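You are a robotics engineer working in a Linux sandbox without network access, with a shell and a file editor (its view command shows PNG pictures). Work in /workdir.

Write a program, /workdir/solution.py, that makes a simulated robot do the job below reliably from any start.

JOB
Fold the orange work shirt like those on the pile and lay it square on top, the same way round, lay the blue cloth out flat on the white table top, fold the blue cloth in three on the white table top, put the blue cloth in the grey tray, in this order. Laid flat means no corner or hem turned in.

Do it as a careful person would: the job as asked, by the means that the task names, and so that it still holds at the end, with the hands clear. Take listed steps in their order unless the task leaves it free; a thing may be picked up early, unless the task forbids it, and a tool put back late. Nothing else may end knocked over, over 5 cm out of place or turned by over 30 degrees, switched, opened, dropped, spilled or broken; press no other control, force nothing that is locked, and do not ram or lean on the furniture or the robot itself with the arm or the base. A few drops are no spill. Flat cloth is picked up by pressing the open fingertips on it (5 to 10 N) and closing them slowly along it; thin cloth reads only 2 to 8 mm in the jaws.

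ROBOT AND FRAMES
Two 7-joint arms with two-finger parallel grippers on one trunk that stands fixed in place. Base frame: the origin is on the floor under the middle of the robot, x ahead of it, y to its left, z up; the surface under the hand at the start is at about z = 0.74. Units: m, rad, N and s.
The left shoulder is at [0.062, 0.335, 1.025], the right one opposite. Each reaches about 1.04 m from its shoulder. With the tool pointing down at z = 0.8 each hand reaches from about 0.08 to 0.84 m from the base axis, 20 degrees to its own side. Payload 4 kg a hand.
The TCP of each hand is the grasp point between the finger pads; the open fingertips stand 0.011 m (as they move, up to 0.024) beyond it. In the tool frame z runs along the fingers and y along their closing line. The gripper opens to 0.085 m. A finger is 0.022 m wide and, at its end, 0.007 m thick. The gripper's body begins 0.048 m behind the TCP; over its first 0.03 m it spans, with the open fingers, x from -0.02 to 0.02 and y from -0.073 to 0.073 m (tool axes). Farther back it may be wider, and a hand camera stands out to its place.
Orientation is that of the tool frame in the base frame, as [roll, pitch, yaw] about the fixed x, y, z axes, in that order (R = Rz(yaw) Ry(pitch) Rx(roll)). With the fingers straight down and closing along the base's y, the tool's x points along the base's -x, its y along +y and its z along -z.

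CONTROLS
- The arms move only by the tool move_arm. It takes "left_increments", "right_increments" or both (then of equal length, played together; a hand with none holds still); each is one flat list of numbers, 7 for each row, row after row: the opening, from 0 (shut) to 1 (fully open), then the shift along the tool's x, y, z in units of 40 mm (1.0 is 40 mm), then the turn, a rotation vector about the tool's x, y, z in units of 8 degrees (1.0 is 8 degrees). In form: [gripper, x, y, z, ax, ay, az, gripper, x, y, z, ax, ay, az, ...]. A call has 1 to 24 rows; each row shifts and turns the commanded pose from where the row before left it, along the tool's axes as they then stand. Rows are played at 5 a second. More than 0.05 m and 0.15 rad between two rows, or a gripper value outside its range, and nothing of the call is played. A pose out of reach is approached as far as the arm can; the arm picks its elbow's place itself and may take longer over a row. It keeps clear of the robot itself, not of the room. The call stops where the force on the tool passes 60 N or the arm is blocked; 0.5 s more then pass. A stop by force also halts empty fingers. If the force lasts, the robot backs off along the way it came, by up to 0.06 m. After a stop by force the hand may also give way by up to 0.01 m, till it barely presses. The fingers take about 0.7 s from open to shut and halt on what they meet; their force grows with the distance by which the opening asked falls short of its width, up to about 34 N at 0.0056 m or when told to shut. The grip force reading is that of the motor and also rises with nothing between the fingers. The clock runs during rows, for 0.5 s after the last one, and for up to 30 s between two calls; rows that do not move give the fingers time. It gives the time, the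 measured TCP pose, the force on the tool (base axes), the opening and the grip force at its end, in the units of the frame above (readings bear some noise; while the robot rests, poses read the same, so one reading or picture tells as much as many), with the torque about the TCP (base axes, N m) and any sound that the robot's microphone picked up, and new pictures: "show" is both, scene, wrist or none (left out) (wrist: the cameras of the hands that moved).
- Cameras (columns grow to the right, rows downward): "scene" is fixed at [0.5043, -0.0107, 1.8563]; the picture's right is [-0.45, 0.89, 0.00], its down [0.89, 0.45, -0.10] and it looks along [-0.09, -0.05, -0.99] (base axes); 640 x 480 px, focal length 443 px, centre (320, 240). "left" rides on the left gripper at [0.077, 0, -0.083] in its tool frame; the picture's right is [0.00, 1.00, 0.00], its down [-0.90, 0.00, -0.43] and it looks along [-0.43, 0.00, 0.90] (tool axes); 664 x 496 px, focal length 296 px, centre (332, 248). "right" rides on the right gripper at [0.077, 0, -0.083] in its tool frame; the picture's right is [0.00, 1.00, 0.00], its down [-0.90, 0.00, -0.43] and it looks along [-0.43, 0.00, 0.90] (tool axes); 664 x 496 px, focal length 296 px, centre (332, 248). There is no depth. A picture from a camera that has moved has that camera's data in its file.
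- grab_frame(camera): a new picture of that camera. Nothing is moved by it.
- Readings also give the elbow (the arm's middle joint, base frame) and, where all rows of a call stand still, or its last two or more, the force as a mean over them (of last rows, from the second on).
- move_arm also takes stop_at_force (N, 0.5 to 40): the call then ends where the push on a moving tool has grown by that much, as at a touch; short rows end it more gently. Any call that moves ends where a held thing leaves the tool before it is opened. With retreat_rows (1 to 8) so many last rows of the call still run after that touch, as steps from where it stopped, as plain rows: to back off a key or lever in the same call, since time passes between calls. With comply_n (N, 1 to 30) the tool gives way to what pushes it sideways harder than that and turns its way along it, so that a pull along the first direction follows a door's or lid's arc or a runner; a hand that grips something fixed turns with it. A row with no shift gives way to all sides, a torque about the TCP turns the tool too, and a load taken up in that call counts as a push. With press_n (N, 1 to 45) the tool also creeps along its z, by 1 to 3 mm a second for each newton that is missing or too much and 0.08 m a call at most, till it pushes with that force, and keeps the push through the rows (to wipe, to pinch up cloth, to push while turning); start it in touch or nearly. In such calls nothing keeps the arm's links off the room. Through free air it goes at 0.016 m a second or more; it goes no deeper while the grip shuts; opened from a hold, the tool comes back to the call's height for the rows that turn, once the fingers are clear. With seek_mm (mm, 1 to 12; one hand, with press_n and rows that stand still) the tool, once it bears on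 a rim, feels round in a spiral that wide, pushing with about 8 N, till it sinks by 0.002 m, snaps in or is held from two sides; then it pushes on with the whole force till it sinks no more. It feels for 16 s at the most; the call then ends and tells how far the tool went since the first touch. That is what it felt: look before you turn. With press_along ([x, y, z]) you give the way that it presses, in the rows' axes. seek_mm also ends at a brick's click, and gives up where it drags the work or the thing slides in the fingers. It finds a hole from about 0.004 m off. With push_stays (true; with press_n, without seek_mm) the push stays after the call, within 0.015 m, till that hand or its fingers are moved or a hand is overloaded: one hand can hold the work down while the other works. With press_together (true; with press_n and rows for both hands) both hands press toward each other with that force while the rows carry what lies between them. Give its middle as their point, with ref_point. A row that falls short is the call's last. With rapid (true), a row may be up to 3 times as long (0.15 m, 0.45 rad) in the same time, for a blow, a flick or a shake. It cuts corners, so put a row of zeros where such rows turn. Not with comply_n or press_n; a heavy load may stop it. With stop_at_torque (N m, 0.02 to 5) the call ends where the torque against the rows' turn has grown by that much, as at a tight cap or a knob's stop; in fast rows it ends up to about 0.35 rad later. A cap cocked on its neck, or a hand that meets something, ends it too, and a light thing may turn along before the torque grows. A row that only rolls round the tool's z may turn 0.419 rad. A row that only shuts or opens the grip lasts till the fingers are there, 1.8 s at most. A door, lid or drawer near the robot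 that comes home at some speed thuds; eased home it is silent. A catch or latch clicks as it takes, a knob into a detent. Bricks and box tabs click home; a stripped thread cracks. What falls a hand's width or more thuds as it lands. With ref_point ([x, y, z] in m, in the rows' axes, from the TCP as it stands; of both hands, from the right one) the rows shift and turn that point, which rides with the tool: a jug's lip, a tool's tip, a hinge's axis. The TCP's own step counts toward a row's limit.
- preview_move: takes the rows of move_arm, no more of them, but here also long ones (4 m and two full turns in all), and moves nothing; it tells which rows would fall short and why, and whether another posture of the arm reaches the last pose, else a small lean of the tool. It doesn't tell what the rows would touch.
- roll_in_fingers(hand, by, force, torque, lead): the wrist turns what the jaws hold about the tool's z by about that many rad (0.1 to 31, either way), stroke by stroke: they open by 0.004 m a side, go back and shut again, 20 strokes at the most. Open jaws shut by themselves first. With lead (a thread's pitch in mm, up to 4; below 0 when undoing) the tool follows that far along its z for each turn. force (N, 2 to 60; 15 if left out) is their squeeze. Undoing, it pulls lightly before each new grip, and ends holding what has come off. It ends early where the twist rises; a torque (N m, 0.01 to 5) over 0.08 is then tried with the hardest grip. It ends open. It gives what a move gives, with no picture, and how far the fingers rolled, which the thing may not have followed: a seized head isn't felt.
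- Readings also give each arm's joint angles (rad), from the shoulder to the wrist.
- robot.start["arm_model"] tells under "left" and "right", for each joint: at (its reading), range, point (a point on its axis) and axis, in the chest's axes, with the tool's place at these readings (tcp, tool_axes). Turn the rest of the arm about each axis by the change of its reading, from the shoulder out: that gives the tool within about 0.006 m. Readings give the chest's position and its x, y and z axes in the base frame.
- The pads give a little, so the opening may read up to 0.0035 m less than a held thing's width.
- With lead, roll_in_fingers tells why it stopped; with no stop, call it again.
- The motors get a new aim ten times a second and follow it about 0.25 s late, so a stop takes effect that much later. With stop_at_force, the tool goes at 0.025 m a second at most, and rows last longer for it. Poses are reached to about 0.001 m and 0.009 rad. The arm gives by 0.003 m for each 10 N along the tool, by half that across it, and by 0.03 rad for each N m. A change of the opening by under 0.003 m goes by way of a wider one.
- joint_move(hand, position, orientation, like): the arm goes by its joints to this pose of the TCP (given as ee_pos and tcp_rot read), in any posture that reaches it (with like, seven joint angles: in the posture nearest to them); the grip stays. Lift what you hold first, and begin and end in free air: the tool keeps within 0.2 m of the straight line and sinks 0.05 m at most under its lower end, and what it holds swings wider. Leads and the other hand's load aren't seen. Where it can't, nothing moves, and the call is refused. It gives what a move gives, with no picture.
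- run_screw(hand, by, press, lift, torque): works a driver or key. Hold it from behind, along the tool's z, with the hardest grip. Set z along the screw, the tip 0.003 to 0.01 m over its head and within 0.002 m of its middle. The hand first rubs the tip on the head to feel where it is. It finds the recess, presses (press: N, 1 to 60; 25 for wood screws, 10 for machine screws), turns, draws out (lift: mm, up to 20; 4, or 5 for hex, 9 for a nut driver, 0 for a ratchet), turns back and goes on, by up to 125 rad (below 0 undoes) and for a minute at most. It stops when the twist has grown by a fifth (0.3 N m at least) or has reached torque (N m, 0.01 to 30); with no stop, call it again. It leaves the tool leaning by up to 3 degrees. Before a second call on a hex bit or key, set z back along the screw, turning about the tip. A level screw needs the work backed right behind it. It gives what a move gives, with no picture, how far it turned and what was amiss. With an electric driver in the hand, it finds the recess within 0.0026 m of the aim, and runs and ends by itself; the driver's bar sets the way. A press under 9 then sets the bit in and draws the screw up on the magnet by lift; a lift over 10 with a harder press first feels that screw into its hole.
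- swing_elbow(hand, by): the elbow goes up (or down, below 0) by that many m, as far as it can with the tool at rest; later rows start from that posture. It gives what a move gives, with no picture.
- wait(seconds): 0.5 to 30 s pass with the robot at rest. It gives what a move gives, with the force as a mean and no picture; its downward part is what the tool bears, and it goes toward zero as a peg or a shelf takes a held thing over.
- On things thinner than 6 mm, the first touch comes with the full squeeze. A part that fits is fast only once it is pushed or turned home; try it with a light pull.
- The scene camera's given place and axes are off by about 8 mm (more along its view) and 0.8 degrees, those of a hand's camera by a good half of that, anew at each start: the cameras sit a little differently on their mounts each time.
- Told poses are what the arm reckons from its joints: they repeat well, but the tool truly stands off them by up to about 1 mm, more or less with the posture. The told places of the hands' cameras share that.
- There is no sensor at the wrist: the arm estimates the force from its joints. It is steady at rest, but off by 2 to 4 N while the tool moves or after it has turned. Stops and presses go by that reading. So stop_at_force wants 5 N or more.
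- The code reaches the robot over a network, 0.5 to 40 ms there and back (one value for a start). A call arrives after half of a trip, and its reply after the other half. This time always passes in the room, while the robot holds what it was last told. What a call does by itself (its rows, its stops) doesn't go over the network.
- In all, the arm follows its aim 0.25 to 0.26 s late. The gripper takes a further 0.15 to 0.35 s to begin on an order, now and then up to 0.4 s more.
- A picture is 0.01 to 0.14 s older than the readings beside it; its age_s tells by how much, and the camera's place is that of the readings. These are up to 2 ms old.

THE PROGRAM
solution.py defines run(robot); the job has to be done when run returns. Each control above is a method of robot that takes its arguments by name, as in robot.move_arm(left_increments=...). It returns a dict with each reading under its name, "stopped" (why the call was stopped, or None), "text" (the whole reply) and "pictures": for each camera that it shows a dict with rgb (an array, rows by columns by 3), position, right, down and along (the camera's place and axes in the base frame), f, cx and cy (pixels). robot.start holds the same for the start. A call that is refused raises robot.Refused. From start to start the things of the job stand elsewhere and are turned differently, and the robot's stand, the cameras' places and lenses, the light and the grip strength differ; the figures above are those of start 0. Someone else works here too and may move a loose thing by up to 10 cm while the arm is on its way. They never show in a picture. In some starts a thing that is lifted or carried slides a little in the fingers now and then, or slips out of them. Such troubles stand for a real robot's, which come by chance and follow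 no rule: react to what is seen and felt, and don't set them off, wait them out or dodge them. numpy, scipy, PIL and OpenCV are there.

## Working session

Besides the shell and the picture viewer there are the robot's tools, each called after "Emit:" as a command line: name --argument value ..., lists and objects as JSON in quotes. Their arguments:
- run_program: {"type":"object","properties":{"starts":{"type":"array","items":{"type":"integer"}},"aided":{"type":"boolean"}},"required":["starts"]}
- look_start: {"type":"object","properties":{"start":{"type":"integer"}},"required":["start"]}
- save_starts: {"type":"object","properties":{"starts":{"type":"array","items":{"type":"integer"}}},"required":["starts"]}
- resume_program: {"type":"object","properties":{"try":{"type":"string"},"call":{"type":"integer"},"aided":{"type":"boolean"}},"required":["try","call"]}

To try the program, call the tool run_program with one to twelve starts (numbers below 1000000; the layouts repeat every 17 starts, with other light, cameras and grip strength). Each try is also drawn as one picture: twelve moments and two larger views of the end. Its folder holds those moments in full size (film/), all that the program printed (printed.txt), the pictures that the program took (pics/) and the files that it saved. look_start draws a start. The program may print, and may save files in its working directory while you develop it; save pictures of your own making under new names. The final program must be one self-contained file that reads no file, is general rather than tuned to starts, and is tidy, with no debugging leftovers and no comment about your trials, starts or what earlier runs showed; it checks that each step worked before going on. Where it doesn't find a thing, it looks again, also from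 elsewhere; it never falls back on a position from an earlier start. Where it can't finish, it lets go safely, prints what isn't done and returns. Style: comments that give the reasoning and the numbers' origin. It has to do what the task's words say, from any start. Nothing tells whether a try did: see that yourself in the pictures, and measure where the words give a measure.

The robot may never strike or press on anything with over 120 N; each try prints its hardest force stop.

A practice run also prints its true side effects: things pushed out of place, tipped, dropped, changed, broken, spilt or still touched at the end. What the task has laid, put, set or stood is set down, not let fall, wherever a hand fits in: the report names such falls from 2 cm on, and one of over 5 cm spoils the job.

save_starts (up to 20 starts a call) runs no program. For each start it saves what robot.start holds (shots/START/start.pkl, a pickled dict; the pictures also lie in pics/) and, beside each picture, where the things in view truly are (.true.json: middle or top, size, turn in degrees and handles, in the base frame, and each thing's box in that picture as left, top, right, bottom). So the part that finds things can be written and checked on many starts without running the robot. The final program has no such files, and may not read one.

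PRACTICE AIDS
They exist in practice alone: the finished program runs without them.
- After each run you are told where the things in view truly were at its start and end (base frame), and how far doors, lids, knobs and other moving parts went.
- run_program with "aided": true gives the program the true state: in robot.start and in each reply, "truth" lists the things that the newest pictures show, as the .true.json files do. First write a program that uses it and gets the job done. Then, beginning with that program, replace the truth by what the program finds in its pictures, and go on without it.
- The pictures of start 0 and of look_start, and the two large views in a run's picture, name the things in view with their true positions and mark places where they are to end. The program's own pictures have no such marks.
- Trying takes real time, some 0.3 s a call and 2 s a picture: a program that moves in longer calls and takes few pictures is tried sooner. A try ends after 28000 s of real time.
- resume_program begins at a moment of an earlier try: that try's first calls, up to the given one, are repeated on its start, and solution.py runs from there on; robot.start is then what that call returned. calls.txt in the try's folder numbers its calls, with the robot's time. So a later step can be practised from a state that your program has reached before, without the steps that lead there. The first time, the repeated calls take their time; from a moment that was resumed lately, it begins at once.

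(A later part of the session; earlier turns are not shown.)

```bash
cd /workdir && cat src/m2_eyes.py
```

```text
# ---------------------------------------------------------------- seeing

CELL = 0.0015                   # about one pixel of a hand camera 0.45 above the table
CORNER = np.array([0.1, -1.2])  # the map covers all that the hands can reach
MAP_SHAPE = (700, 1300)


def cells_to_xy(cells):
    return CORNER + CELL * np.asarray(cells, float)


def disc(radius):
    size = 2 * int(round(radius / CELL)) + 1
    return cv2.getStructuringElement(cv2.MORPH_ELLIPSE, (size, size))


def patches(mask, least):
    """The connected parts of a mask with at least that area, largest first."""
    labels, _ = ndimage.label(mask)
    areas = np.bincount(labels.ravel())[1:] * CELL ** 2
    return [labels == k + 1 for k in np.argsort(-areas) if areas[k] >= least]


def spread_of(mask):
    """The places of a mask's cells."""
    return cells_to_xy(np.argwhere(mask))


class View:
    """A hand camera's picture laid out on the level plane `height` above the table."""

    def __init__(self, picture, height=0.002):
        rgb = cv2.GaussianBlur(picture['rgb'].astype(np.float32), (0, 0), 0.7)
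        # The table is the commonest bright, pale thing in any picture: it gives the light's colour.
        value = rgb.mean(2)
        pale = np.ptp(rgb, axis=2) < 0.25 * value
        bright = pale & (value >= np.percentile(value[pale] if pale.any() else value, 60))
        rgb /= np.median(rgb[bright], axis=0) if bright.any() else 200.0

        rows, columns = np.ogrid[:MAP_SHAPE[0], :MAP_SHAPE[1]]
        offset = point(CORNER, height) - np.asarray(picture['position'])
        right, down, depth = ((offset @ axis + CELL * (rows * axis[0] + columns * axis[1])).astype(np.float32)
                              for axis in (np.asarray(picture[key]) for key in ('right', 'down', 'along')))
        right, down = right / np.maximum(depth, 0.01), down / np.maximum(depth, 0.01)
        u, v = picture['cx'] + picture['f'] * right - 0.5, picture['cy'] + picture['f'] * down - 0.5
        self.rgb = cv2.remap(rgb, u.astype(np.float32), v.astype(np.float32), cv2.INTER_LINEAR)
        self.value = self.rgb.mean(2)
        # The gripper is the only black thing in the lower part of its own camera's picture.
        gripper = cv2.dilate(((down > 0.15) & (self.rgb.max(2) < 0.3)).astype(np.uint8), disc(0.005)) > 0
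        inside = (u > 1) & (u < rgb.shape[1] - 2) & (v > 1) & (v < rgb.shape[0] - 2) & (depth > 0.05)
        self.seen = inside & ~gripper

        # Red less blue, over the sum, is about 0.4 on the shirt, -0.3 on the cloth and under 0.1 on
        # table, tray and floor. The blue of the furniture is greener: its green lies nearer its blue.
        red, green, blue = np.moveaxis(self.rgb, 2, 0)
        warmth = (red - blue) / (3 * self.value + 0.05)
        self.orange = inside & (warmth > 0.2) & (red > 1.25 * green)
        self.blue = inside & (warmth < -0.11) & (green - red < 0.56 * (blue - red))
        self.pale = self.seen & (np.abs(warmth) < 0.08)

    def sample(self, mask, place, along, across):
        """A mask on a grid in a place's own axes."""
        a, b = np.meshgrid(along, across, indexing='ij')
        xy = place.origin[:2] + a[..., None] * place.along[:2] + b[..., None] * place.across[:2]
        return ndimage.map_coordinates(mask, np.moveaxis((xy - CORNER) / CELL, 2, 0), order=0)


def steady_line(s, t):
    """Slope and offset of t over s, unmoved by a minority of stray points."""
    half = len(s) // 2
    slope = np.median((t[-half:] - t[:half]) / (s[-half:] - s[:half]))
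    return slope, np.median(t - slope * s)


# Both the loose shirt and those on the pile show an orange chest panel, 0.145 wide, between two
# white braces and above a white band. The middle of its lower edge is their landmark.
PANEL_WIDTH = 0.145


def find_panel(view, guess):
    """The chest panel near the guessed landmark, as a Place that points to the collar; or None."""
    along, across = np.arange(-0.15, 0.3, CELL), np.arange(-0.22, 0.22, CELL)
    for _ in range(2):
        orange = view.sample(view.orange, guess, along, across)
        pale = view.sample(view.pale, guess, along, across)
        middles = []
        for row, s in enumerate(along):
            edges = np.flatnonzero(np.diff(np.r_[0, orange[row], 0]))
            for first, last in zip(edges[::2], edges[1::2]):
                framed = 8 <= first and last < len(across) - 8 and pale[row, first - 8] and pale[row, last + 7]
                if framed and abs((last - first) * CELL - PANEL_WIDTH) < 0.025:
                    middles.append((s, (across[first] + across[last - 1]) / 2))
        if len(middles) * CELL < 0.08:
            return None
        s, t = np.array(middles).T
        slope, offset = steady_line(s, t)
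        s = s[np.abs(t - slope * s - offset) < 0.01]
        if len(s) * CELL < 0.08:
            return None
        # From well inside the panel, go down the shirt to where the band begins.
        inside = np.searchsorted(along, np.percentile(s, 25))
        columns = np.abs(across - offset - slope * along[inside]) < 0.05
        lower = along[inside] - CELL * np.median(np.argmin(orange[inside::-1, columns], axis=0))
        guess = Place(guess.at(lower, offset + slope * lower), guess.yaw + np.arctan(slope))
    return guess


def outline_of(mask):
    """A patch's outline as points 1 mm apart, anticlockwise seen from above."""
    contours, _ = cv2.findContours(mask.astype(np.uint8), cv2.RETR_EXTERNAL, cv2.CHAIN_APPROX_NONE)
    line = cells_to_xy(max(contours, key=len)[:, 0, ::-1])
    line = ndimage.gaussian_filter1d(line, 1.2, axis=0, mode='wrap')
    if cv2.contourArea(line.astype(np.float32), oriented=True) < 0:
        line = line[::-1]
    line = np.vstack([line, line[:1]])
    length = np.r_[0, np.cumsum(np.linalg.norm(np.diff(line, axis=0), axis=1))]
    steps = np.arange(0, length[-1], 0.001)
    return np.column_stack([np.interp(steps, length, line[:, k]) for k in (0, 1)])


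class Corner:
    """A point where an outline turns outward, with the directions of the edges after and before it."""

    def __init__(self, outline, index):
        fits = []
        for side in (1, -1):
            run = outline[(index + side * np.arange(6, 32)) % len(outline)]
            middle = run.mean(0)
            _, spreads, axes = np.linalg.svd(run - middle)
            fits.append((middle, axes[0] * np.sign(axes[0] @ (run[-1] - run[0])), spreads[1] / np.sqrt(len(run))))
        (p, after, bow_after), (q, before, bow_before) = fits
        self.after, self.before = np.r_[after, 0], np.r_[before, 0]
        self.inward = unit(self.after + self.before)
        self.angle = np.arccos(np.clip(after @ before, -1, 1))
        meet = p + after * np.linalg.lstsq(np.column_stack([after, -before]), q - p, rcond=None)[0][0]
        blunt = np.linalg.norm(meet - outline[index])
        self.tip = point(meet if blunt < 0.006 else outline[index])
        # How far the shorter of its two edges runs straight.
        rays = [Place(self.tip, bearing(edge)).local(outline).T for edge in (after, before)]
        self.straight = 0.001 * min(np.sum((along > 0) & (np.abs(across) < 0.1 * along + 0.003)) for along, across in rays)
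        # A cut corner is square and sharp with straight edges; a fold's is none of these. Under 2 is a sure one.
        self.doubt = abs(self.angle - QUARTER) / 0.25 + blunt / 0.003 + (bow_after + bow_before) / 0.002


def find_corners(outline):
    ahead, behind = np.roll(outline, -20, axis=0) - outline, np.roll(outline, 20, axis=0) - outline
    opening = np.arctan2(ahead[:, 0] * behind[:, 1] - ahead[:, 1] * behind[:, 0], (ahead * behind).sum(1)) % (2 * np.pi)
    sharpest = (opening == ndimage.minimum_filter1d(opening, 41, mode='wrap')) & (opening < 2.3)
    return [Corner(outline, index) for index in np.flatnonzero(sharpest)]


def find_cloth(view):
    """The blue cloth's patch: the largest one of its colour that lies mostly on white or grey; or None."""
    blue = cv2.morphologyEx(view.blue.astype(np.uint8), cv2.MORPH_CLOSE, disc(0.003))
    for patch in patches(cv2.morphologyEx(blue, cv2.MORPH_OPEN, disc(0.002)), 0.004):
        patch = ndimage.binary_fill_holes(patch)
        ring = (cv2.dilate(patch.astype(np.uint8), disc(0.02)) > 0) & ~patch & view.seen
        if ring.any() and np.mean(view.pale[ring] & (view.value[ring] > 0.25)) > 0.5:
            return patch
    return None


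TRAY_SIZE, TRAY_HEIGHT = (0.33, 0.15), 0.035    # outside, measured in the pictures


TRAY_SHOWS = 0.07               # the match is 0.1 to 0.25 on the tray and under 0.05 on the bare table


def find_tray(pictures, xy, radius):
    """The tray's Place (along its length) within that radius of xy, and how well it shows.

    It may stand at the very edge of the table, against a grey floor, so its outline is matched as a
    whole: grey just inside the rim, white just outside it.
    """
    shrink = 3
    shades, foreign, count = 0.0, 0.0, 0.0
    for picture in pictures:
        view = View(picture, TRAY_HEIGHT)
        neutral = view.pale & (view.value > 0.3)
        shades = shades + neutral * (np.clip(view.value, 0.6, 0.95) - 0.78)
        foreign = foreign + (view.seen & ~neutral & ~view.blue)
        count = count + (view.seen & ~view.blue)
    shades, foreign = (cv2.resize((layer / np.maximum(count, 1)).astype(np.float32), None, fx=1 / shrink,
                                  fy=1 / shrink, interpolation=cv2.INTER_AREA) for layer in (shades, foreign))
    grid = np.moveaxis(np.mgrid[-48:49, -48:49], 0, 2) * CELL * shrink

    middles = cells_to_xy(shrink * np.moveaxis(np.indices(shades.shape), 0, 2) + (shrink - 1) / 2)
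    near = np.linalg.norm(middles - np.asarray(xy)[:2], axis=2) < radius

    def match(yaw):
        outside = (np.abs(Place((0, 0), yaw).local(grid)) - np.array(TRAY_SIZE) / 2).max(2)
        white = np.clip(1 - np.abs(outside - 0.008) / 0.01, 0, 1)
        grey = np.clip(1 - np.abs(outside + 0.008) / 0.01, 0, 1)
        floor = (outside < 0) / np.sum(outside < 0)
        score = (cv2.filter2D(shades, -1, white / white.sum() - grey / grey.sum(), borderType=cv2.BORDER_CONSTANT)
                 - 0.3 * cv2.filter2D(foreign, -1, floor, borderType=cv2.BORDER_CONSTANT))
        cell = np.unravel_index(np.argmax(np.where(near, score, -1)), score.shape)
        return float(score[cell]), yaw, cell

    _, rough, _ = max(match(yaw) for yaw in np.radians(np.arange(0, 180, 6)))
    score, yaw, cell = max(match(rough + by) for by in np.radians(np.arange(-4, 5)))
    return Place(middles[cell], yaw), score
```

```bash
cd /workdir && cat src/m3_shirt.py
```

```text
# ---------------------------------------------------------------- the shirt

# The pile, measured in the pictures, in the axes of its landmark.
PILE_HEIGHT = 0.039
PILE_HALF = 0.141               # half its width
PILE_NEAR, PILE_FAR = -0.031, 0.33
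PILE_MIDDLE = 0.164             # the middle of its weight, along its length
# Where the pile is worked on: the left hand, fingers down, then just reaches its right edge.
BENCH_Y = -0.2
HALF_FOLD = -0.037              # the cross fold lies this far below the landmark, as on the pile's shirts
HOLD = 0.2                      # the shirt hangs flat from two points this far from its middle
HANG = 0.36                     # length of the hanging shirt below the fingertips
RIDGE = 0.7                     # a narrower pinch takes only the upper two of four layers on the pile
INSET = 0.036                   # so both fingers of that pinch stand on the pile
GATHER = RIDGE * JAW / 2        # the pinch draws in this much cloth from each side
FLOP = 0.014                    # and, let go, the ridge falls this far beyond the fingers


def orange_things(view):
    """The orange patches that could be shirts, largest first, as the places of their cells."""
    mask = cv2.morphologyEx(view.orange.astype(np.uint8), cv2.MORPH_OPEN, disc(0.003))
    return [spread_of(patch) for patch in patches(mask, 0.012)]


def locate(arms, guess, height, middle, what):
    """Look for a shirt's landmark from above its middle; if it is not there, look around."""
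    for shift in ((0, 0), (0.06, -0.1), (0.06, 0.1), (-0.06, 0)):
        near = Place(guess.at(*shift), guess.yaw)
        view = View(arms.look(RIGHT, near.at(middle)), height)
        place = find_panel(view, near)
        if place is not None and np.abs(near.local(place.origin)).max() > 0.06:
            view = View(arms.look(RIGHT, place.at(middle)), height)
            place = find_panel(view, place)
        if place is not None:
            return place, view
    raise Trouble(what + ' is not to be seen')


def survey(arms):
    """Rough places of the loose shirt and of the pile, from high above the right half of the table."""
    picture = arms.picture(RIGHT)
    for xy in ((0.5, -0.55), (0.5, -0.25), None):
        things = orange_things(View(picture, 0.02))
        if len(things) > 1:
            shirt = things[0]
            pile = max(things[1:], key=lambda cells: np.abs(cells[:, 1].mean() - shirt[:, 1].mean()))
            # Both collars show above the fingers; the landmark lies 0.33 below a collar.
            return [Place((cells[:, 0].max() - 0.33, (cells[:, 1].min() + cells[:, 1].max()) / 2), 0.0)
                    for cells in (shirt, pile)]
        if xy:
            picture = arms.look(RIGHT, xy, 0.55)
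    raise Trouble('the shirt and its pile are not both to be seen')


def crosswise(hand, yaw, lean=0.0):
    """A grip that shuts along the shirt. The left hand leans in, as it has to reach far to the right."""
    return turn(heading(yaw), -0.6 if hand == LEFT else lean) @ tool(yaw - QUARTER)


def take_crosswise(arms, line, half_span, opening):
    """Pinch the shirt at two points of a line across it, once more where a hand gets nothing."""
    hands = {LEFT: half_span, RIGHT: -half_span}
    for _ in range(3):
        spots = {hand: line.at(0, across) for hand, across in hands.items()}
        arms.pinch({hand: (tip, within_reach(hand, tip, crosswise(hand, line.yaw), level=True))
                    for hand, tip in spots.items()}, opening)
        hands = {hand: across for hand, across in hands.items() if not arms.holds([hand])}
        if not hands:
            return
        arms.release(hands, opening)
        opening += 0.15
    raise Trouble('the fingers get no hold of the shirt')


def carry_crosswise(arms, half_span, way, lean=0.0):
    """Take the held line through (Place, along, height) way points."""
    arms.move({hand: [pose(hand, place.at(along, side * half_span, height), crosswise(hand, place.yaw, lean))
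                      for place, along, height in way] for hand, side in ((LEFT, 1), (RIGHT, -1))}, step=0.035)
    if not arms.holds([LEFT, RIGHT]):
        raise Trouble('the shirt slipped from the fingers')


def clear_the_front(arms, shirt, pile):
    """Lift the shirt at its cross fold and set it down behind the lane that the pile will take."""
    line = Place(shirt.at(HALF_FOLD), shirt.yaw)
    take_crosswise(arms, line, HOLD, 0.5)
    rest = Place((pile.at(PILE_FAR)[0] + 0.07, min(line.origin[1], BENCH_Y - 0.03)), 0.0)
    # Up until the hem is off the table; the slack is dropped behind, and the last 0.16 laid flat.
    carry_crosswise(arms, HOLD, [(line, 0.08, 0.2), (rest, 0.16, 0.33)])
    carry_crosswise(arms, HOLD, [(rest, 0.16, 0.17), (rest, 0.03, 0.035), (rest, 0, 0.015)])
    arms.release([LEFT, RIGHT])
    return rest


def push_pile(arms, pile, goal):
    """Slide the pile sideways until its landmark is at the goal, with the two open fingers abreast."""
    side = -np.sign(goal.origin[1] - pile.origin[1])
    start, end = (place.at(PILE_MIDDLE, side * (PILE_HALF + 0.011)) for place in (pile, goal))

    def finger(tip, height, yaw):
        # Fully open, the fingers are 0.012 shorter. The lean keeps the knuckles off a shirt on the pile.
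        tip = point(tip, height - 0.012)
        return tip, within_reach(RIGHT, tip, tool(yaw - QUARTER, left=-PUSH_LEAN * (side > 0)), level=True), 1.0

    beside = start + side * 0.022 * pile.across
    arms.move({RIGHT: [arms.raised(RIGHT), finger(beside, 0.14, pile.yaw), finger(beside, 0.03, pile.yaw)]})
    # The lowest shirt is 0.02 thick, and fingers that meet it above its middle ride up on it. They
    # stay just high enough to pass over flat cloth, and meet it slowly.
    arms.move({RIGHT: [finger(beside, PUSH_AT, pile.yaw), finger(start - side * 0.02 * pile.across, PUSH_AT, pile.yaw)]}, step=0.01)
    arms.move({RIGHT: [finger(end, PUSH_AT, goal.yaw), finger(end + side * 0.02 * goal.across, PUSH_AT, goal.yaw)]}, step=0.025)


PUSH_AT, PUSH_LEAN = 0.0045, 0.1


def slide_pile(arms, pile, goal, height):
    """Push the pile until it is seen at the goal; returns where it then is."""
    for _ in range(3):
        push_pile(arms, pile, goal)
        pile, _ = locate(arms, goal, height, 0.14, 'the pile')
        if np.abs(goal.local(pile.origin)).max() < 0.025:
            return pile
    raise Trouble('the pile would not slide')


def find_fold_edge(view, guess, pile):
    """The middle of the half-folded shirt's near edge, and its half length."""
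    cells = spread_of(cv2.morphologyEx(view.orange.astype(np.uint8), cv2.MORPH_OPEN, disc(0.003)))
    along, across = pile.local(cells).T
    local = guess.local(cells[(along > PILE_FAR + 0.025) | (np.abs(across) > PILE_HALF + 0.03)])
    local = local[(np.abs(local[:, 0]) < 0.12) & (np.abs(local[:, 1]) < 0.4)]
    # The middle of that edge is white like the table, but its two ends are orange.
    ends = []
    for side in (1, -1):
        half = local[side * local[:, 1] > PILE_HALF + 0.03]
        if len(half) < 200:
            raise Trouble('an end of the cross fold is not to be seen')
        edge = np.percentile(half[:, 0], 0.5)
        ends.append(guess.at(edge, side * np.percentile(side * half[half[:, 0] < edge + 0.04, 1], 98)))
    return Place((ends[0] + ends[1]) / 2, bearing(ends[0] - ends[1]) - QUARTER), np.linalg.norm(ends[0] - ends[1]) / 2


def lay_on_pile(arms, edge, pile, across):
    """Let the shirt hang from its cross fold and lay it on the pile, collar first, front up."""
    take_crosswise(arms, Place(edge.at(0.012), edge.yaw), HOLD, 0.55)
    end = Place(pile.at(RELEASE, across), pile.yaw)
    top = PILE_HEIGHT + HANG
    carry_crosswise(arms, HOLD, [(edge, 0.08, 0.2), (edge, 0.08, top + 0.03), (end, HANG, top + 0.03)])
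    # Down at 45 degrees the cloth is laid without being dragged. The right hand leans to keep off its shoulder.
    carry_crosswise(arms, HOLD, [(end, HANG, top), (end, HANG - 0.04, top - 0.025),
                                 (end, 0.05, PILE_HEIGHT + 0.05), (end, 0, PILE_HEIGHT + 0.02)], lean=0.6)
    arms.release([LEFT, RIGHT])


RELEASE = -0.002
FOLD_LINE = (0.008, 0.235)        # the side folds are held near the cross fold and just short of the hem


def fold_side(arms, shirt, pile, side, line, release, shift):
    """Fold one side under (side 1 is the left): lift the fold line until the sleeve hangs free, carry
    it inward over the pile and lay it back down, so that the sleeve ends up beneath the front.

    `line` is the fold line's distance from the shirt's middle, `release` where it is to end from the pile's.
    """
    # Both hands lean so that the left wrist, under the right arm, keeps 0.27 ahead of the shoulders.
    back = -np.arcsin(np.clip((0.33 - shirt.at(FOLD_LINE[0])[0]) / WRIST, 0, 0.5))
    along = dict(zip((LEFT, RIGHT), FOLD_LINE))
    starts = {hand: shirt.at(a, side * line, PILE_HEIGHT) for hand, a in along.items()}
    ends = {hand: pile.at(a + shift, side * release, PILE_HEIGHT) for hand, a in along.items()}
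    rot = turn(Z, pile.yaw) @ tool(0, back)
    arms.pinch({hand: (tip, rot) for hand, tip in starts.items()}, RIDGE, lead=RIGHT)
    for hand in along:
        for _ in range(2):
            if arms.gap(hand) < FOUR_LAYERS:
                arms.release([hand], RIDGE + 0.1)
                arms.stroke({hand: 0 * Z}, RIDGE + 0.1, 0.0, PRESS)
    if not arms.holds(along):
        raise Trouble('the fingers get no hold of the shirt')

    # Lifted, the wrists lean apart to let the arms pass each other.
    apart = {LEFT: -0.6 if side > 0 else -0.3, RIGHT: 0.3}

    def way(hand, base, points):
        return [(base[hand] - side * inward * pile.across + height * Z, turn(X, apart[hand] * lean) @ rot, None)
                for inward, height, lean in points]

    sleeve = 0.372 - line - 0.01
    inward = sleeve + 0.01 - (release - side * pile.local(starts[RIGHT])[1])
    arms.move({hand: way(hand, starts, [(0.06, 0.08, 0.6), (inward, sleeve + 0.02, 1)]) for hand in along}, step=0.03)
    held = arms.holds(along)
    arms.move({hand: way(hand, ends, [(sleeve - 0.01, sleeve - 0.02, 1), (0.045, 0.04, 0.5), (0, 0.015, 0.3)])
               for hand in along}, step=0.03)
    arms.release(along, 0.35)
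    if not held:
        raise Trouble('the shirt slipped from the fingers')


FOUR_LAYERS = 0.005


def fold_on_pile(arms, edge, pile):
    lay_on_pile(arms, edge, pile, -0.009)
    shirt, view = locate(arms, pile, PILE_HEIGHT + 0.008, 0.14, 'the shirt')
    fold_side(arms, shirt, pile, 1, 0.12, 0.142, 0.006)
    shirt, view = locate(arms, pile, PILE_HEIGHT + 0.012, 0.14, 'the shirt')
    fold_side(arms, shirt, pile, -1, 0.149, 0.127, 0.006)
    shirt, view = locate(arms, pile, PILE_HEIGHT + 0.016, 0.14, 'the shirt')
    return shirt, view


def do_shirt(arms):
    shirt, pile = survey(arms)
    shirt, _ = locate(arms, shirt, 0.004, 0.08, 'the shirt')
    edge = clear_the_front(arms, shirt, pile)
    home, _ = locate(arms, pile, PILE_HEIGHT, 0.14, 'the pile')
    pile = slide_pile(arms, home, Place((home.origin[0], BENCH_Y), 0.0), PILE_HEIGHT)
    edge, _ = find_fold_edge(View(arms.picture(RIGHT), 0.008), edge, pile)
    fold_on_pile(arms, edge, pile)
    slide_pile(arms, pile, home, PILE_HEIGHT + 0.016)
    return home
```

```bash
cd /workdir && cat src/m4_cloth.py; cat src/v3.py src/nocloth.py src/dev.py src/sig.py
```

```text
# ---------------------------------------------------------------- the blue cloth

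SIDE = 0.26                     # of the square cloth, measured in the pictures
DIAGONAL = SIDE * np.sqrt(2)
NIP = 0.42                      # opening for a pinch of one layer, which then rises in a single ridge
WAD = 0.9                       # only a pinch of nearly its whole width takes all layers of the folded cloth
WAD_GAP = 0.0047                # six thicknesses in the jaws read more than this, four less
FINGER_IN = 0.024               # from a corner, so that both shut fingertips stand on the cloth
HEM_IN = 0.018                  # a pinch this near a hem runs out at the hem and leaves no pucker
ONE_RIDGE = (EMPTY, 0.0033)     # two thicknesses in the jaws; more is a bunch


def look_at_cloth(arms, xy):
    """The cloth's patch, seen whole from above; if it is not at xy, look along the table."""
    for spot in (xy, (0.45, 0.25), (0.5, -0.15), (0.7, 0.2), (0.7, -0.2)):
        for _ in range(3):
            view = View(arms.look(LEFT if spot[1] > 0 else RIGHT, (spot[0] - 0.04, spot[1]), 0.42))
            patch = find_cloth(view)
            if patch is None:
                break
            cells = spread_of(patch)
            middle = (cells.min(0) + cells.max(0)) / 2
            whole = view.seen[cv2.dilate(patch.astype(np.uint8), disc(0.004)) > 0].all()
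            if whole and np.linalg.norm(middle - spot[:2]) < 0.15:
                return Cloth(patch)
            spot = middle - (0.03, 0)
    raise Trouble('the blue cloth is not to be seen')


class Cloth:
    """What the cloth's patch tells of how it lies."""

    def __init__(self, patch):
        self.cells, self.outline = spread_of(patch), outline_of(patch)
        self.middle = point(self.cells.mean(0))
        self.share = len(self.cells) * CELL ** 2 / SIDE ** 2
        self.corners = [corner for corner in find_corners(self.outline) if corner.doubt < 3]
        line = self.outline.astype(np.float32)
        middle, self.size, angle = cv2.minAreaRect(line)
        self.place = Place(middle, wrap(np.radians(angle), QUARTER))
        # A ridge that runs out to a hem draws the hem in there.
        hull = cv2.convexHull(line)
        self.dent = max(cv2.pointPolygonTest(hull, (float(x), float(y)), True) for x, y in line[::3])
        # How far the outline falls short of the enclosing rectangle's worst corner, and which that is.
        tips = [point(xy) for xy in cv2.boxPoints((middle, self.size, angle))]
        self.missing, self.worst = max(((((self.outline - tip[:2]) @ unit(self.place.origin - tip)[:2]).min(), tip)
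                                        for tip in tips), key=lambda item: item[0])

    def is_flat(self, slack=1.0):
        """The size and shape of the square, within what the camera's errors and the weave's give allow."""
        return (min(self.size) > 0.97 * SIDE and np.ptp(self.size) < 0.008 * slack
                and self.missing < 0.011 * slack and self.dent < 0.006 * slack)

    def hems(self):
        """The pairs of corners that a straight hem of full length joins, surest first."""
        pairs = [(first, second) for first, second in itertools.permutations(self.corners, 2)
                 if abs(np.linalg.norm(second.tip - first.tip) - SIDE) < 0.02
                 and min(first.after @ unit(second.tip - first.tip), second.before @ unit(first.tip - second.tip)) > 0.96]
        return sorted(pairs, key=lambda pair: pair[0].doubt + pair[1].doubt)

    def extent(self, place):
        local = place.local(self.cells)
        return np.percentile(local, 0.5, axis=0), np.percentile(local, 99.5, axis=0)


def take(arms, spots, opening, toward=None, gaps=(EMPTY, JAW)):
    """Pinch the cloth at each spot. A hand whose jaws do not read between `gaps` undoes that and tries again."""
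    amiss = toward or dict.fromkeys(spots, 0 * Z)
    for count, wider in enumerate((0.0, 0.06, -0.04, 0.12)):
        arms.pinch({hand: spots[hand] for hand in amiss}, min(1.0, opening + wider), amiss)
        amiss = {hand: way for hand, way in amiss.items() if not gaps[0] < arms.gap(hand) < gaps[1]}
        if not amiss or count == 3 and arms.holds(spots):
            return
        arms.smooth(amiss, min(1.0, opening + wider))
    raise Trouble('the fingers get no hold of the cloth')


def beyond(tray, points):
    """How far points lie outside the tray's outline."""
    return (np.abs(tray.local(points)) - np.array(TRAY_SIZE) / 2).max(-1)


class Bench:
    """The free part of the table between the pile and the tray, with the place where the cloth is folded."""

    def __init__(self, pile, tray):
        self.tray = tray
        self.near, self.right = pile.at(PILE_NEAR)[0], pile.origin[1] + PILE_HALF
        left = min(tray.at(a * TRAY_SIZE[0] / 2, b * TRAY_SIZE[1] / 2)[1] for a in (1, -1) for b in (1, -1))
        # However the cloth is turned, its corners then stay 0.05 off the tray and 0.08 off the table's edge.
        self.middle = point((self.near + DIAGONAL / 2 + 0.08, np.clip(left - DIAGONAL / 2 - 0.05, -0.17, -0.06)))

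    def suits(self, cloth):
        """Whether both hands reach the flat cloth with little lean, and it lies clear of all else."""
        reach = [np.linalg.norm((cloth.place.at(along, side * (SIDE / 2 - HEM_IN)) - SHOULDER[hand])[:2])
                 for hand, side in ((LEFT, 1), (RIGHT, -1)) for along in (-SIDE / 2, SIDE / 4)]
        near, right = cloth.outline.min(0)
        return (0.27 < min(reach) and max(reach) < 0.76 and near > self.near + 0.02 and right > self.right + 0.03
                and beyond(self.tray, cloth.outline).min() > 0.02)

    def plan_wipe(self, corner, least, trail):
        """The cost, hand and way points of the best stroke from a corner that is at least so long.

        It sets out along the diagonal, so that the cloth is only ever pulled, then bends and runs
        straight again. The cloth swings in behind like a trailer of length `trail`, and should end
        in the middle, square to the robot.
        """
        step, radius = 0.025, 1.3 * trail
        start = corner.tip + FINGER_IN * corner.inward
        plans = []
        for lead, arc, tail in itertools.product((0.025, 0.075), np.arange(-0.275, 0.28, step), np.arange(0.05, 0.45, step)):
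            run = np.arange(0, lead + abs(arc) + tail, step)
            course = bearing(-corner.inward) + np.sign(arc) * np.clip(run - lead, 0, abs(arc)) / radius
            path = start[:2] + step * np.cumsum(np.c_[np.cos(course), np.sin(course)] * (run > 0)[:, None], axis=0)
            lie = np.array(list(itertools.accumulate(course, lambda old, new: old + step / trail * np.sin(new - old))))
            reach, hand = min((np.linalg.norm(path - SHOULDER[hand][:2], axis=1).max(), hand) for hand in SHOULDER)
            faults = (reach - 0.8, self.near + 0.05 - path[:, 0].min(), self.right + 0.1 - path[:, 1].min(),
                      0.07 - beyond(self.tray, path[1:]).min(), least - run[-1])
            middle = point(path[-1]) - (DIAGONAL / 2 - FINGER_IN) * heading(lie[-1])
            cost = (np.linalg.norm(middle - self.middle) + 0.03 * abs(wrap(lie[-1] - QUARTER / 2, QUARTER))
                    + 0.1 * abs(arc) + 0.2 * (0.075 - lead) + 3 * np.maximum(faults, 0).sum())
            # The hand turns with the cloth, about the middle of the wrist's range.
            yaws = bearing(self.middle - SHOULDER[hand]) + lie - (lie[0] + lie[-1]) / 2
            plans.append((cost, hand, list(zip(map(point, path), yaws))))
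        return min(plans, key=lambda plan: plan[0])

    def choose_wipe(self, cloth):
        """The hand and way points of the stroke that does the most good."""
        # A heap follows any bend. An open square turns about a point 0.23 behind its corner, and
        # it wrinkles on a tighter one.
        trail = 0.07 if cloth.share < 0.6 else 0.23
        choices = []
        for corner in cloth.corners:
            # A stroke takes out the slack along its diagonal, and best that next to its corner.
            slack = DIAGONAL - np.ptp(cloth.outline @ corner.inward[:2])
            short = DIAGONAL / 2 - (cloth.middle - corner.tip) @ corner.inward
            # While much is hidden, the pull from a corner whose hems already lie straight runs through all of it.
            gain = 2 * slack + 3 * short + 2 * corner.straight * (cloth.share < 0.85)
            cost, hand, way = self.plan_wipe(corner, 0.05 + 1.5 * slack, trail)
            choices.append((cost - gain + 0.2 * max(corner.doubt - 2, 0), hand, way))
        return min(choices, key=lambda choice: choice[0])[1:]


def hang_by_point(arms, cloth, bench):
    """Lift the cloth by its outermost point and trail it onto the bench: it then shows other corners."""
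    edge = point(cloth.outline[np.argmax(np.linalg.norm(cloth.outline - cloth.middle[:2], axis=1))])
    way = unit(edge - cloth.middle)
    tip, end = edge - 0.035 * way, bench.middle + 0.14 * way
    hand = min(SHOULDER, key=lambda hand: max(np.linalg.norm(spot - SHOULDER[hand]) for spot in (tip, end)))
    rot = tool(easy_yaw(hand, bearing(way), (tip, 0), (end, 0)))
    arms.stand_aside(other(hand))
    take(arms, {hand: (tip, within_reach(hand, tip, rot, level=True))}, NIP)
    arms.move({hand: [pose(hand, tip + DIAGONAL * Z, rot), pose(hand, end + DIAGONAL * (Z - 0.7 * way), rot),
                      pose(hand, end + 0.006 * Z, rot)]}, step=0.03)
    arms.smooth({hand: 0 * Z}, NIP)


def ways_round(start, end, ends):
    """For hands that carry a line at `ends` along it, shut across it: their yaws from the line's.

    Each hand is turned the way round that suits its wrist on the whole way, but never both with the
    camera toward the other: they would touch.
    """
    by = wrap(end.yaw - start.yaw)

    def strain(hand, yaw):
        return max(abs(wrap(start.yaw + yaw - bearing(start.at(ends[hand]) - SHOULDER[hand])) + swing) for swing in (
            0, by - wrap(bearing(end.at(ends[hand]) - SHOULDER[hand]) - bearing(start.at(ends[hand]) - SHOULDER[hand]))))

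    return min(({LEFT: left, RIGHT: right} for left, right in ((0, np.pi), (0, 0), (np.pi, np.pi))),
               key=lambda yaws: max(strain(hand, yaw) for hand, yaw in yaws.items()))


def hang_by_hem(arms, hem, bench):
    """Lift the cloth by both ends of a hem, so that all that is turned in falls open, and lay it down again."""
    first, second = hem
    # The outline runs anticlockwise, so the cloth lies to the left of the way from the first corner to the second.
    line = Place((first.tip + second.tip) / 2, bearing(second.tip - first.tip))
    half = np.linalg.norm(second.tip - first.tip) / 2 - 0.04
    side = min((1, -1), key=lambda side: np.linalg.norm(line.at(side * half) - SHOULDER[LEFT])
               + np.linalg.norm(line.at(-side * half) - SHOULDER[RIGHT]))
    ends = {LEFT: side * half, RIGHT: -side * half}
    goal = Place(bench.middle + side * SIDE / 2 * X, side * QUARTER)
    by = wrap(goal.yaw - line.yaw)
    yaws = {hand: easy_yaw(hand, line.yaw + QUARTER, (line.at(along), 0), (goal.at(along), by)) - line.yaw
            for hand, along in ends.items()}

    def grip(hand, place, across, height):
        tip = place.at(ends[hand], across, height)
        return tip, within_reach(hand, tip, tool(place.yaw + yaws[hand]), level=True)

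    def inward(place):
        return {hand: -np.sign(along) * place.along for hand, along in ends.items()}

    take(arms, {hand: grip(hand, line, HEM_IN, 0) for hand in ends}, NIP, inward(line))
    ends = {hand: along - np.sign(along) * NIP * JAW / 2 for hand, along in ends.items()}
    high = SIDE + 0.03
    turning = [(Place(line.origin + s * (goal.origin - line.origin), line.yaw + s * by), 0.1 + s * 0.12, high)
               for s in (0, 0.33, 0.67, 1)]
    # Down at 45 degrees, the lower hem stays where it lands and the cloth is laid out from it.
    way = turning + [(goal, 0.22, SIDE - 0.025), (goal, 0.04, 0.03), (goal, HEM_IN, 0.008)]
    arms.move({hand: [(*grip(hand, *at), None) for at in way] for hand in ends}, step=0.03)
    arms.smooth(inward(goal), NIP)


def spread_cloth(arms, xy, bench, idle):
    """Draw the cloth over the table by its corners until it lies flat where it can be folded.

    That takes out crumples and pleats, but hardly unrolls what is turned in. So after two idle strokes
    the cloth is hung up instead.
    """
    best, hung = None, 0
    for count in range(24):
        cloth = look_at_cloth(arms, xy)
        flat = cloth.is_flat(1.0 if count < 10 else 1.4)
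        if flat and bench.suits(cloth):
            return cloth
        if best is None:
            best = cloth
        elif flat or cloth.share > best.share + 0.05 or cloth.share > 0.95 and cloth.missing < best.missing - 0.004:
            best, idle = cloth, 0
        else:
            idle += 1
        in_tray = beyond(bench.tray, cloth.middle) < 0
        try:
            if cloth.corners and idle < 2 and not in_tray:
                hand, way = bench.choose_wipe(cloth)
                xy = way[-1][0] + DIAGONAL / 2 * unit(way[-2][0] - way[-1][0])
                arms.stand_aside(other(hand))
                arms.wipe(hand, way)
            else:
                best, idle, xy, hems = None, 0, bench.middle, cloth.hems()
                if hems and not in_tray:
                    # A folded edge can pass for a hem, so another one is taken each time.
                    hung += 1
                    hang_by_hem(arms, hems[(hung - 1) % len(hems)], bench)
                else:
                    hang_by_point(arms, cloth, bench)
        except Trouble as trouble:
            print('Trying again:', trouble)
            arms.let_go()
    raise Trouble('the cloth would not lie flat')


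def fold_in_three(arms, cloth):
    """Pinch up the line a third in from the far hem and carry it to the near hem: the middle third turns
    over on the near one, and the far third comes to lie on top of both."""
    place = cloth.place
    low, high = cloth.extent(place)
    third = (high[0] - low[0]) / 3
    across = {LEFT: high[1] - HEM_IN, RIGHT: low[1] + HEM_IN}

    def grip(hand, along, height):
        tip = place.at(along, across[hand], height)
        return tip, within_reach(hand, tip, tool(place.yaw + (QUARTER if hand == LEFT else -QUARTER)), level=True)

    take(arms, {hand: grip(hand, high[0] - third, 0) for hand in across}, NIP, dict.fromkeys(across, -place.along), ONE_RIDGE)
    # The ridge in the jaws falls over toward the near hem when it is let go, so the hands stop short by its height.
    ridge = NIP * JAW / 2
    crease, radius = low[0] + third, third - ridge
    # The arc stays inside the middle third's radius, or the near third would be dragged along.
    arc = [(crease + s * radius, h * radius) for s, h in ((0.75, 0.4), (0.35, 0.75), (-0.1, 0.85), (-0.55, 0.6))]
    arms.move({hand: [(*grip(hand, *at), None) for at in arc + [(low[0] + ridge, 0.012)]] for hand in across}, step=0.02)
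    # Pressed, the fold lies flatter. Opened any wider, the near finger would draw out the lowest layer.
    arms.smooth(dict.fromkeys(across, place.along), 0.22)


def as_strip(cloth):
    """The Place along a cloth that is folded in three, pointing to the left; or None."""
    # The layers of a fold never lie exactly on each other: allow as much as for a garment.
    if abs(min(cloth.size) - SIDE / 3) > 0.028 or abs(max(cloth.size) - SIDE) > 0.028:
        return None
    low, high = cloth.extent(cloth.place)
    lengthwise = high[0] - low[0] > high[1] - low[1]
    return Place(cloth.place.origin, wrap(cloth.place.yaw + lengthwise * QUARTER, np.pi) + QUARTER)


def look_at_tray(arms, guess):
    """The tray's Place, seen from above; if it is not near the guess, look around."""
    for shift in ((0, 0), (-0.1, -0.1), (0.1, -0.1), (0, 0.15), (0, -0.3)):
        xy = guess.origin[:2] + shift
        tray, score = find_tray([arms.look(LEFT, xy - (0.05, 0), 0.45)], xy, 0.2)
        if score > TRAY_SHOWS and np.linalg.norm(tray.origin[:2] - xy) > 0.08:
            tray, score = find_tray([arms.look(LEFT, tray.origin[:2] - (0.05, 0), 0.45)], tray.origin, 0.15)
        if score > TRAY_SHOWS:
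            return tray
    raise Trouble('the tray is not to be seen')


def slide_tray(arms, tray, goal):
    """Draw the tray to the goal by the middle of a long wall, and see where it then stands."""
    for _ in range(3):
        wall = min((tray.across * side * (TRAY_SIZE[1] / 2 - 0.002) for side in (1, -1)),
                   key=lambda wall: np.linalg.norm(tray.origin + wall - SHOULDER[LEFT] - 0.2 * X))
        start, end = tray.origin + wall + 0.019 * Z, goal + wall + 0.019 * Z
        rot = within_reach(LEFT, start, tool(easy_yaw(LEFT, tray.yaw, (start, 0), (end, 0))))
        arms.stand_aside(RIGHT)
        arms.move({LEFT: [arms.raised(LEFT), (start + 0.08 * Z, rot, 0.45), (start + 0.03 * Z, rot, 0.45)]})
        # A finger that comes down on the rim ends this move, and the tray is looked at again.
        if not arms.attempt({LEFT: [(start, rot, 0.45)]}, 0.01, stop_at_force=10):
            arms.move({LEFT: [(start, rot, 0.0)] * 2})
            if arms.holds([LEFT]):
                arms.move({LEFT: [(end, rot, 0.0)]}, 0.02)
            arms.release([LEFT], 0.35)
        tray = look_at_tray(arms, Place(arms.tip(LEFT) - wall, tray.yaw))
        if np.linalg.norm(tray.origin - goal) < 0.02:
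            return tray
    raise Trouble('the tray would not slide')


GRIP = SIDE / 2 - 0.035         # the folded cloth is held this far from its middle
ENDS = {LEFT: GRIP, RIGHT: -GRIP}


def facing(tray):
    """The tray's Place, pointing away from the end that the right hand reaches more easily."""
    return Place(tray.origin, wrap(tray.yaw - 1.05, np.pi) + 1.05)


def loading_spot(tray, cloth, bench):
    """The nearest place for the tray at which both hands reach into it all but upright."""
    def cost(shift):
        moved = facing(Place(tray.origin[:2] + shift, tray.yaw))
        # A lean along the tray does no harm, and 0.3 rad of it brings the wrist 0.1 nearer.
        reach = max(min(np.linalg.norm((moved.at(along + lean) - SHOULDER[hand])[:2]) for lean in (-0.1, 0, 0.1))
                    for hand, along in ENDS.items())
        room = min(beyond(Place(tray.origin[:2] + share * shift, tray.yaw), cloth.outline).min() for share in (0.5, 1))
        near = moved.origin[0] - np.abs([moved.along[0], moved.across[0]]) @ TRAY_SIZE / 2
        return np.linalg.norm(shift) + 10 * np.maximum([reach - 0.705, 0.02 - room, bench.near - near], 0).sum()

    shifts = map(np.array, itertools.product(np.arange(-10, 5) * 0.025, np.arange(-14, 1) * 0.025))
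    return point(tray.origin[:2] + min(shifts, key=cost))


def put_in_tray(arms, strip, tray):
    """Gather both ends of the folded cloth, carry it level, and smooth the ends out again in the tray."""
    tray = facing(tray)
    by = wrap(tray.yaw - strip.yaw)
    yaws = ways_round(strip, tray, ENDS)

    def grip(hand, place, height=0.0):
        tip = place.at(ENDS[hand], 0, height)
        return tip, within_reach(hand, tip, tool(place.yaw + yaws[hand]), level=True)

    def carry(way, step):
        arms.move({hand: [(*grip(hand, *at), None) for at in way] for hand in ENDS}, step)
        if not arms.holds(ENDS):
            raise Trouble('the cloth slipped from the fingers')

    take(arms, {hand: grip(hand, strip) for hand in ENDS}, WAD, gaps=(WAD_GAP, JAW))
    between = [Place(strip.origin + s * (tray.origin - strip.origin), strip.yaw + s * by) for s in (0.25, 0.5, 0.75, 1)]
    carry([(strip, 0.09)] + [(place, 0.12) for place in between], 0.035)
    # Hands and cloth hide much of the tray from here, so only a much better fit elsewhere is believed.
    pictures = [arms.picture(hand) for hand in ENDS]
    seen, score = find_tray(pictures, tray.origin, 0.13)
    if score > find_tray(pictures, tray.origin, 0.015)[1] + 0.04:
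        tray = Place(seen.origin, tray.yaw + wrap(seen.yaw - tray.yaw, np.pi))
        carry([(tray, 0.12)], 0.035)
    carry([(tray, 0.014)], 0.02)
    arms.smooth(dict.fromkeys(ENDS, 0 * Z), WAD)


def load_tray(arms, cloth, bench):
    """Put the folded cloth in the tray. One that stands out of the right hand's reach is drawn near, and then put back."""
    tray = home = look_at_tray(arms, bench.tray)
    spot = loading_spot(home, cloth, bench)
    drawn = np.linalg.norm(spot - home.origin) > 0.01
    try:
        if drawn:
            tray = slide_tray(arms, tray, spot)
            cloth = look_at_cloth(arms, cloth.middle)
        for _ in range(3):
            if as_strip(cloth) is None:
                raise Trouble('the cloth has come unfolded')
            put_in_tray(arms, as_strip(cloth), tray)
            cloth = look_at_cloth(arms, tray.origin)
            tray = look_at_tray(arms, tray)
            if as_strip(cloth) is not None and beyond(tray, cloth.outline).max() < 0:
                return
        raise Trouble('the cloth hangs over the rim of the tray')
    finally:
        if drawn:
            arms.let_go()
            bench.tray = slide_tray(arms, look_at_tray(arms, tray), home.origin)


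def do_cloth(arms, pile):
    picture = arms.look(LEFT, (0.45, 0.24), 0.52)
    patch = find_cloth(View(picture))
    xy = spread_of(patch).mean(0) if patch is not None else (0.45, 0.1)
    bench = Bench(pile, look_at_tray(arms, find_tray([picture], (0.6, 0.3), 0.4)[0]))
    for again in range(3):
        cloth = spread_cloth(arms, xy, bench, 2 if again else 0)
        xy = cloth.middle
        try:
            fold_in_three(arms, cloth)
            cloth = look_at_cloth(arms, xy)
            if as_strip(cloth) is None:
                raise Trouble('the fold is askew')
            return load_tray(arms, cloth, bench)
        except Trouble as trouble:
            print('Trying again:', trouble)
            arms.let_go()
    raise Trouble('the cloth is not folded and in the tray')


def run(robot):
    arms = Arms(robot)
    rot = tool(0, CAMERA_TILT + 0.2)
    for hand, y in ((LEFT, 0.27), (RIGHT, -0.47)):
        arms.unwind(hand, point((0.42, y), 0.55) - rot @ CAMERA, rot)
    try:
        do_cloth(arms, do_shirt(arms))
    except Trouble as trouble:
        print('Not done:', trouble)
        arms.let_go()
CY = {**dict.fromkeys((0,6,7,13,16), -.35), **dict.fromkeys((3,4,8,9,12), -.3), **dict.fromkeys((2,10,11), -.25), **dict.fromkeys((5,15), -.2), **dict.fromkeys((1,14), -.15)}
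def do_shirt(arms):
    # development only: heap the shirt out of the way
    cy = CY[layout(arms.robot)]
    arms.pinch({RIGHT: (point((0.62, cy + 0.03)), tool())}, 0.6, {RIGHT: Y})
    arms.move({RIGHT: [pose(RIGHT, point((0.65, cy - 0.1), 0.42), tool()), pose(RIGHT, point((0.78, cy - 0.55), 0.3), tool()), pose(RIGHT, point((0.78, cy - 0.55), 0.12), tool())]}, step=0.049)
    arms.release([RIGHT], 0.6)
    arms.move({RIGHT: [arms.raised(RIGHT, 0.25), arms.aside(RIGHT)]})
    return Place((HEM[layout(arms.robot)] + 0.005, cy - 0.436), 0.0)
def do_cloth(arms, pile):
    pass


# ================= development wrapper (not part of the final program)
import json as _json, time as _time, traceback as _tb, functools as _ft
_LOG = []; _A = {}
def log(*a):
    _LOG.append(' '.join(str(x) for x in a)); open('log.txt', 'w').write('\n'.join(_LOG) + '\n')
def _fmt(v):
    if isinstance(v, Place): return f'P({v.origin[0]:.3f},{v.origin[1]:.3f},{np.degrees(v.yaw):.1f})'
    if isinstance(v, Corner): return f'C({v.tip[0]:.3f},{v.tip[1]:.3f},{v.doubt:.1f})'
    if isinstance(v, (Arms, View)): return '.'
    if isinstance(v, Cloth): return f'Cloth({_fmt(v.place)} sh {v.share:.3f} size {v.size[0]:.3f} {v.size[1]:.3f} dent {v.dent:.3f} miss {v.missing:.3f} {[round(float(c.doubt),1) for c in v.corners]} {v.is_flat()})'
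    if isinstance(v, dict): return '.' if 'rgb' in v else '{' + ','.join(f'{k[0]}:{_fmt(x)}' for k, x in v.items()) + '}'
    if isinstance(v, np.ndarray): return '.' if v.size > 4 else str(np.round(v, 3).tolist())
    if isinstance(v, (list, tuple)): return '(' + ','.join(_fmt(x) for x in v[:5]) + ')'
    if isinstance(v, (float, np.floating)): return f'{v:.3f}'
    return str(v)
def _trace(f):
    @_ft.wraps(f)
    def g(*a, **k):
        r = f(*a, **k)
        log(f"[{_A['arms'].now['time']:.0f}s c{_A['calls']}] {f.__name__}", _fmt([x for x in a if not isinstance(x, (Arms, Cloth, Bench, list))]), '->', _fmt(r))
        return r
    return g
def _truth(t):
    out = []
    for x in t or []:
        if x['name'] == 'orange work shirt': out.append(f"SHIRT own{[c[:2] for c in x['own_corners']]} neck{x['neck'][:2]} ext{[c[:2] for c in x['corners']]} top{x['top_z']}")
        if x['name'] == 'blue cloth' and _A.get('cloth'): out.append(f"CLOTH own{[c[:2] if c[2] < 0.7435 else c for c in x['own_corners']]} top{x['top_z']} open{x['lies_open']}")
        if x['name'].startswith('folded'): out.append(f"slab{x['centre'][:2]}{x['yaw']}")
        if x['name'] == 'grey tray' and _A.get('cloth'): out.append(f"tray{x['centre'][:2]}{x['yaw']}" if _A.get('tray') != x['centre'] else ''); _A['tray'] = x['centre']
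    return ' '.join(o for o in out if not (_A.get('cloth') and o.startswith(('SHIRT', 'slab')))).replace(', ', ',')
class _Spy:
    def __init__(self, robot): self._r = robot; self.start = robot.start; self.Refused = robot.Refused
    def __getattr__(self, name):
        def f(**k):
            _A['calls'] += 1
            r = getattr(self._r, name)(**k)
            if 'right_joint angles' in r:
                open('joints.txt', 'a').write(f"c{_A['calls']} {name} {r['time']:.0f} L{np.round(r['left_joint angles'], 1).tolist()} R{np.round(r['right_joint angles'], 1).tolist()} {np.round(r['left_ee_pos'], 2).tolist()} {np.round(r['right_ee_pos'], 2).tolist()}\n")
            if name == 'grab_frame':
                p = r['pictures'][k['camera']]; n = _A['pics'] = _A.get('pics', 0) + 1
                cv2.imwrite(f'v{n:02d}.png', p['rgb'][:, :, ::-1])
                _json.dump({a: np.asarray(v).tolist() for a, v in p.items() if a != 'rgb'}, open(f'v{n:02d}.json', 'w'))
                log(f'  v{n:02d}', k['camera'][0], _truth(r.get('truth')))
            elif r.get('stopped') or 'out of reach' in r.get('text', ''):
                log(f"  !c{_A['calls']}", [l[:110] for l in r['text'].split('\n') if 'out of reach' in l or l.startswith('stopped in')], np.round(r['left_ee_pos'], 3), np.round(r['right_ee_pos'], 3))
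            return r
        return f
_init = Arms.__init__
def _init2(self, robot): _init(self, robot); _A['arms'] = self
Arms.__init__ = _init2
_stroke = Arms.stroke
def _stroke2(self, toward, first, last, force):
    t = self.now['time']; n = _A['calls']; _stroke(self, toward, first, last, force)
    if _A['calls'] == n + 1:
        log(f"  stroke {first:.2f}>{last:.2f}", ' '.join(f"{h[0]}{np.round(self.tip(h), 3).tolist()} gap {self.gap(h) * 1000:.1f}" for h in toward), f"{self.now['time'] - t:.1f}s")
Arms.stroke = _stroke2
_holds = Arms.holds
def _holds2(self, hands):
    if min(self.tip(h)[2] for h in hands) > 0.8: log('  holds', [round(self.gap(h) * 1000, 1) for h in hands])
    return _holds(self, hands)
Arms.holds = _holds2
_wipe = Arms.wipe
def _wipe2(self, hand, way):
    _wipe(self, hand, way); log(f"[{self.now['time']:.0f}s c{_A['calls']}] wipe {hand[0]}", [np.round(w[0][:2], 2).tolist() for w in way[:-1:4] + way[-1:]])
Arms.wipe = _wipe2
for _n in TRACED if 'TRACED' in globals() else ('survey locate clear_the_front push_pile find_fold_edge lay_on_pile fold_side look_at_cloth hang_by_point hang_by_hem fold_in_three ways_round find_tray loading_spot slide_tray put_in_tray').split():
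    if _n in globals(): globals()[_n] = _trace(globals()[_n])
_do_cloth = do_cloth
def do_cloth(*a):
    _A['cloth'] = True
    return _do_cloth(*a)
_run = run
def run(robot):
    _A['calls'] = 0; t0 = _time.time()
    if 'variant' in globals(): variant(robot)
    try:
        (globals().get('experiment') or _run)(_Spy(robot))
    except Exception:
        log(_tb.format_exc()); print('CRASH', _tb.format_exc()[-300:])
    log('real', round(_time.time() - t0))
SIG = {0: [0.5412, 0.049, 0.4751, -0.4094], 1: [0.5127, 0.3127, 0.5097, -0.1885], 2: [0.5111, 0.1844, 0.4312, -0.1593], 3: [0.5355, 0.0922, 0.5214, -0.3476], 4: [0.4528, 0.0824, 0.4852, -0.2441], 5: [0.4939, 0.2262, 0.4856, -0.244], 6: [0.3751, 0.0305, 0.4635, -0.4227], 7: [0.5325, 0.1089, 0.4486, -0.3064], 8: [0.5274, 0.1306, 0.4683, -0.275], 9: [0.4431, 0.1234, 0.5502, -0.4046], 10: [0.5297, 0.1236, 0.4554, -0.2965], 11: [0.5209, 0.1538, 0.4851, -0.2453], 12: [0.4478, 0.1044, 0.4483, -0.308], 13: [0.3745, 0.0338, 0.4434, -0.3145], 14: [0.5136, 0.3597, 0.5335, -0.1026], 15: [0.5, 0.2113, 0.4352, -0.1478], 16: [0.5413, 0.0481, 0.5522, -0.4656]}
def layout(robot):
    v = np.array(robot.start["left_ee_pos"][:2] + robot.start["right_ee_pos"][:2])
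    return min(SIG, key=lambda k: np.abs(v - SIG[k]).sum())
HEM = {0: 0.278, 1: 0.278, 2: 0.228, 3: 0.278, 4: 0.278, 5: 0.228, 6: 0.278, 7: 0.278, 8: 0.228, 9: 0.278, 10: 0.228, 11: 0.228, 12: 0.228, 13: 0.228, 14: 0.228, 15: 0.328, 16: 0.228}
```

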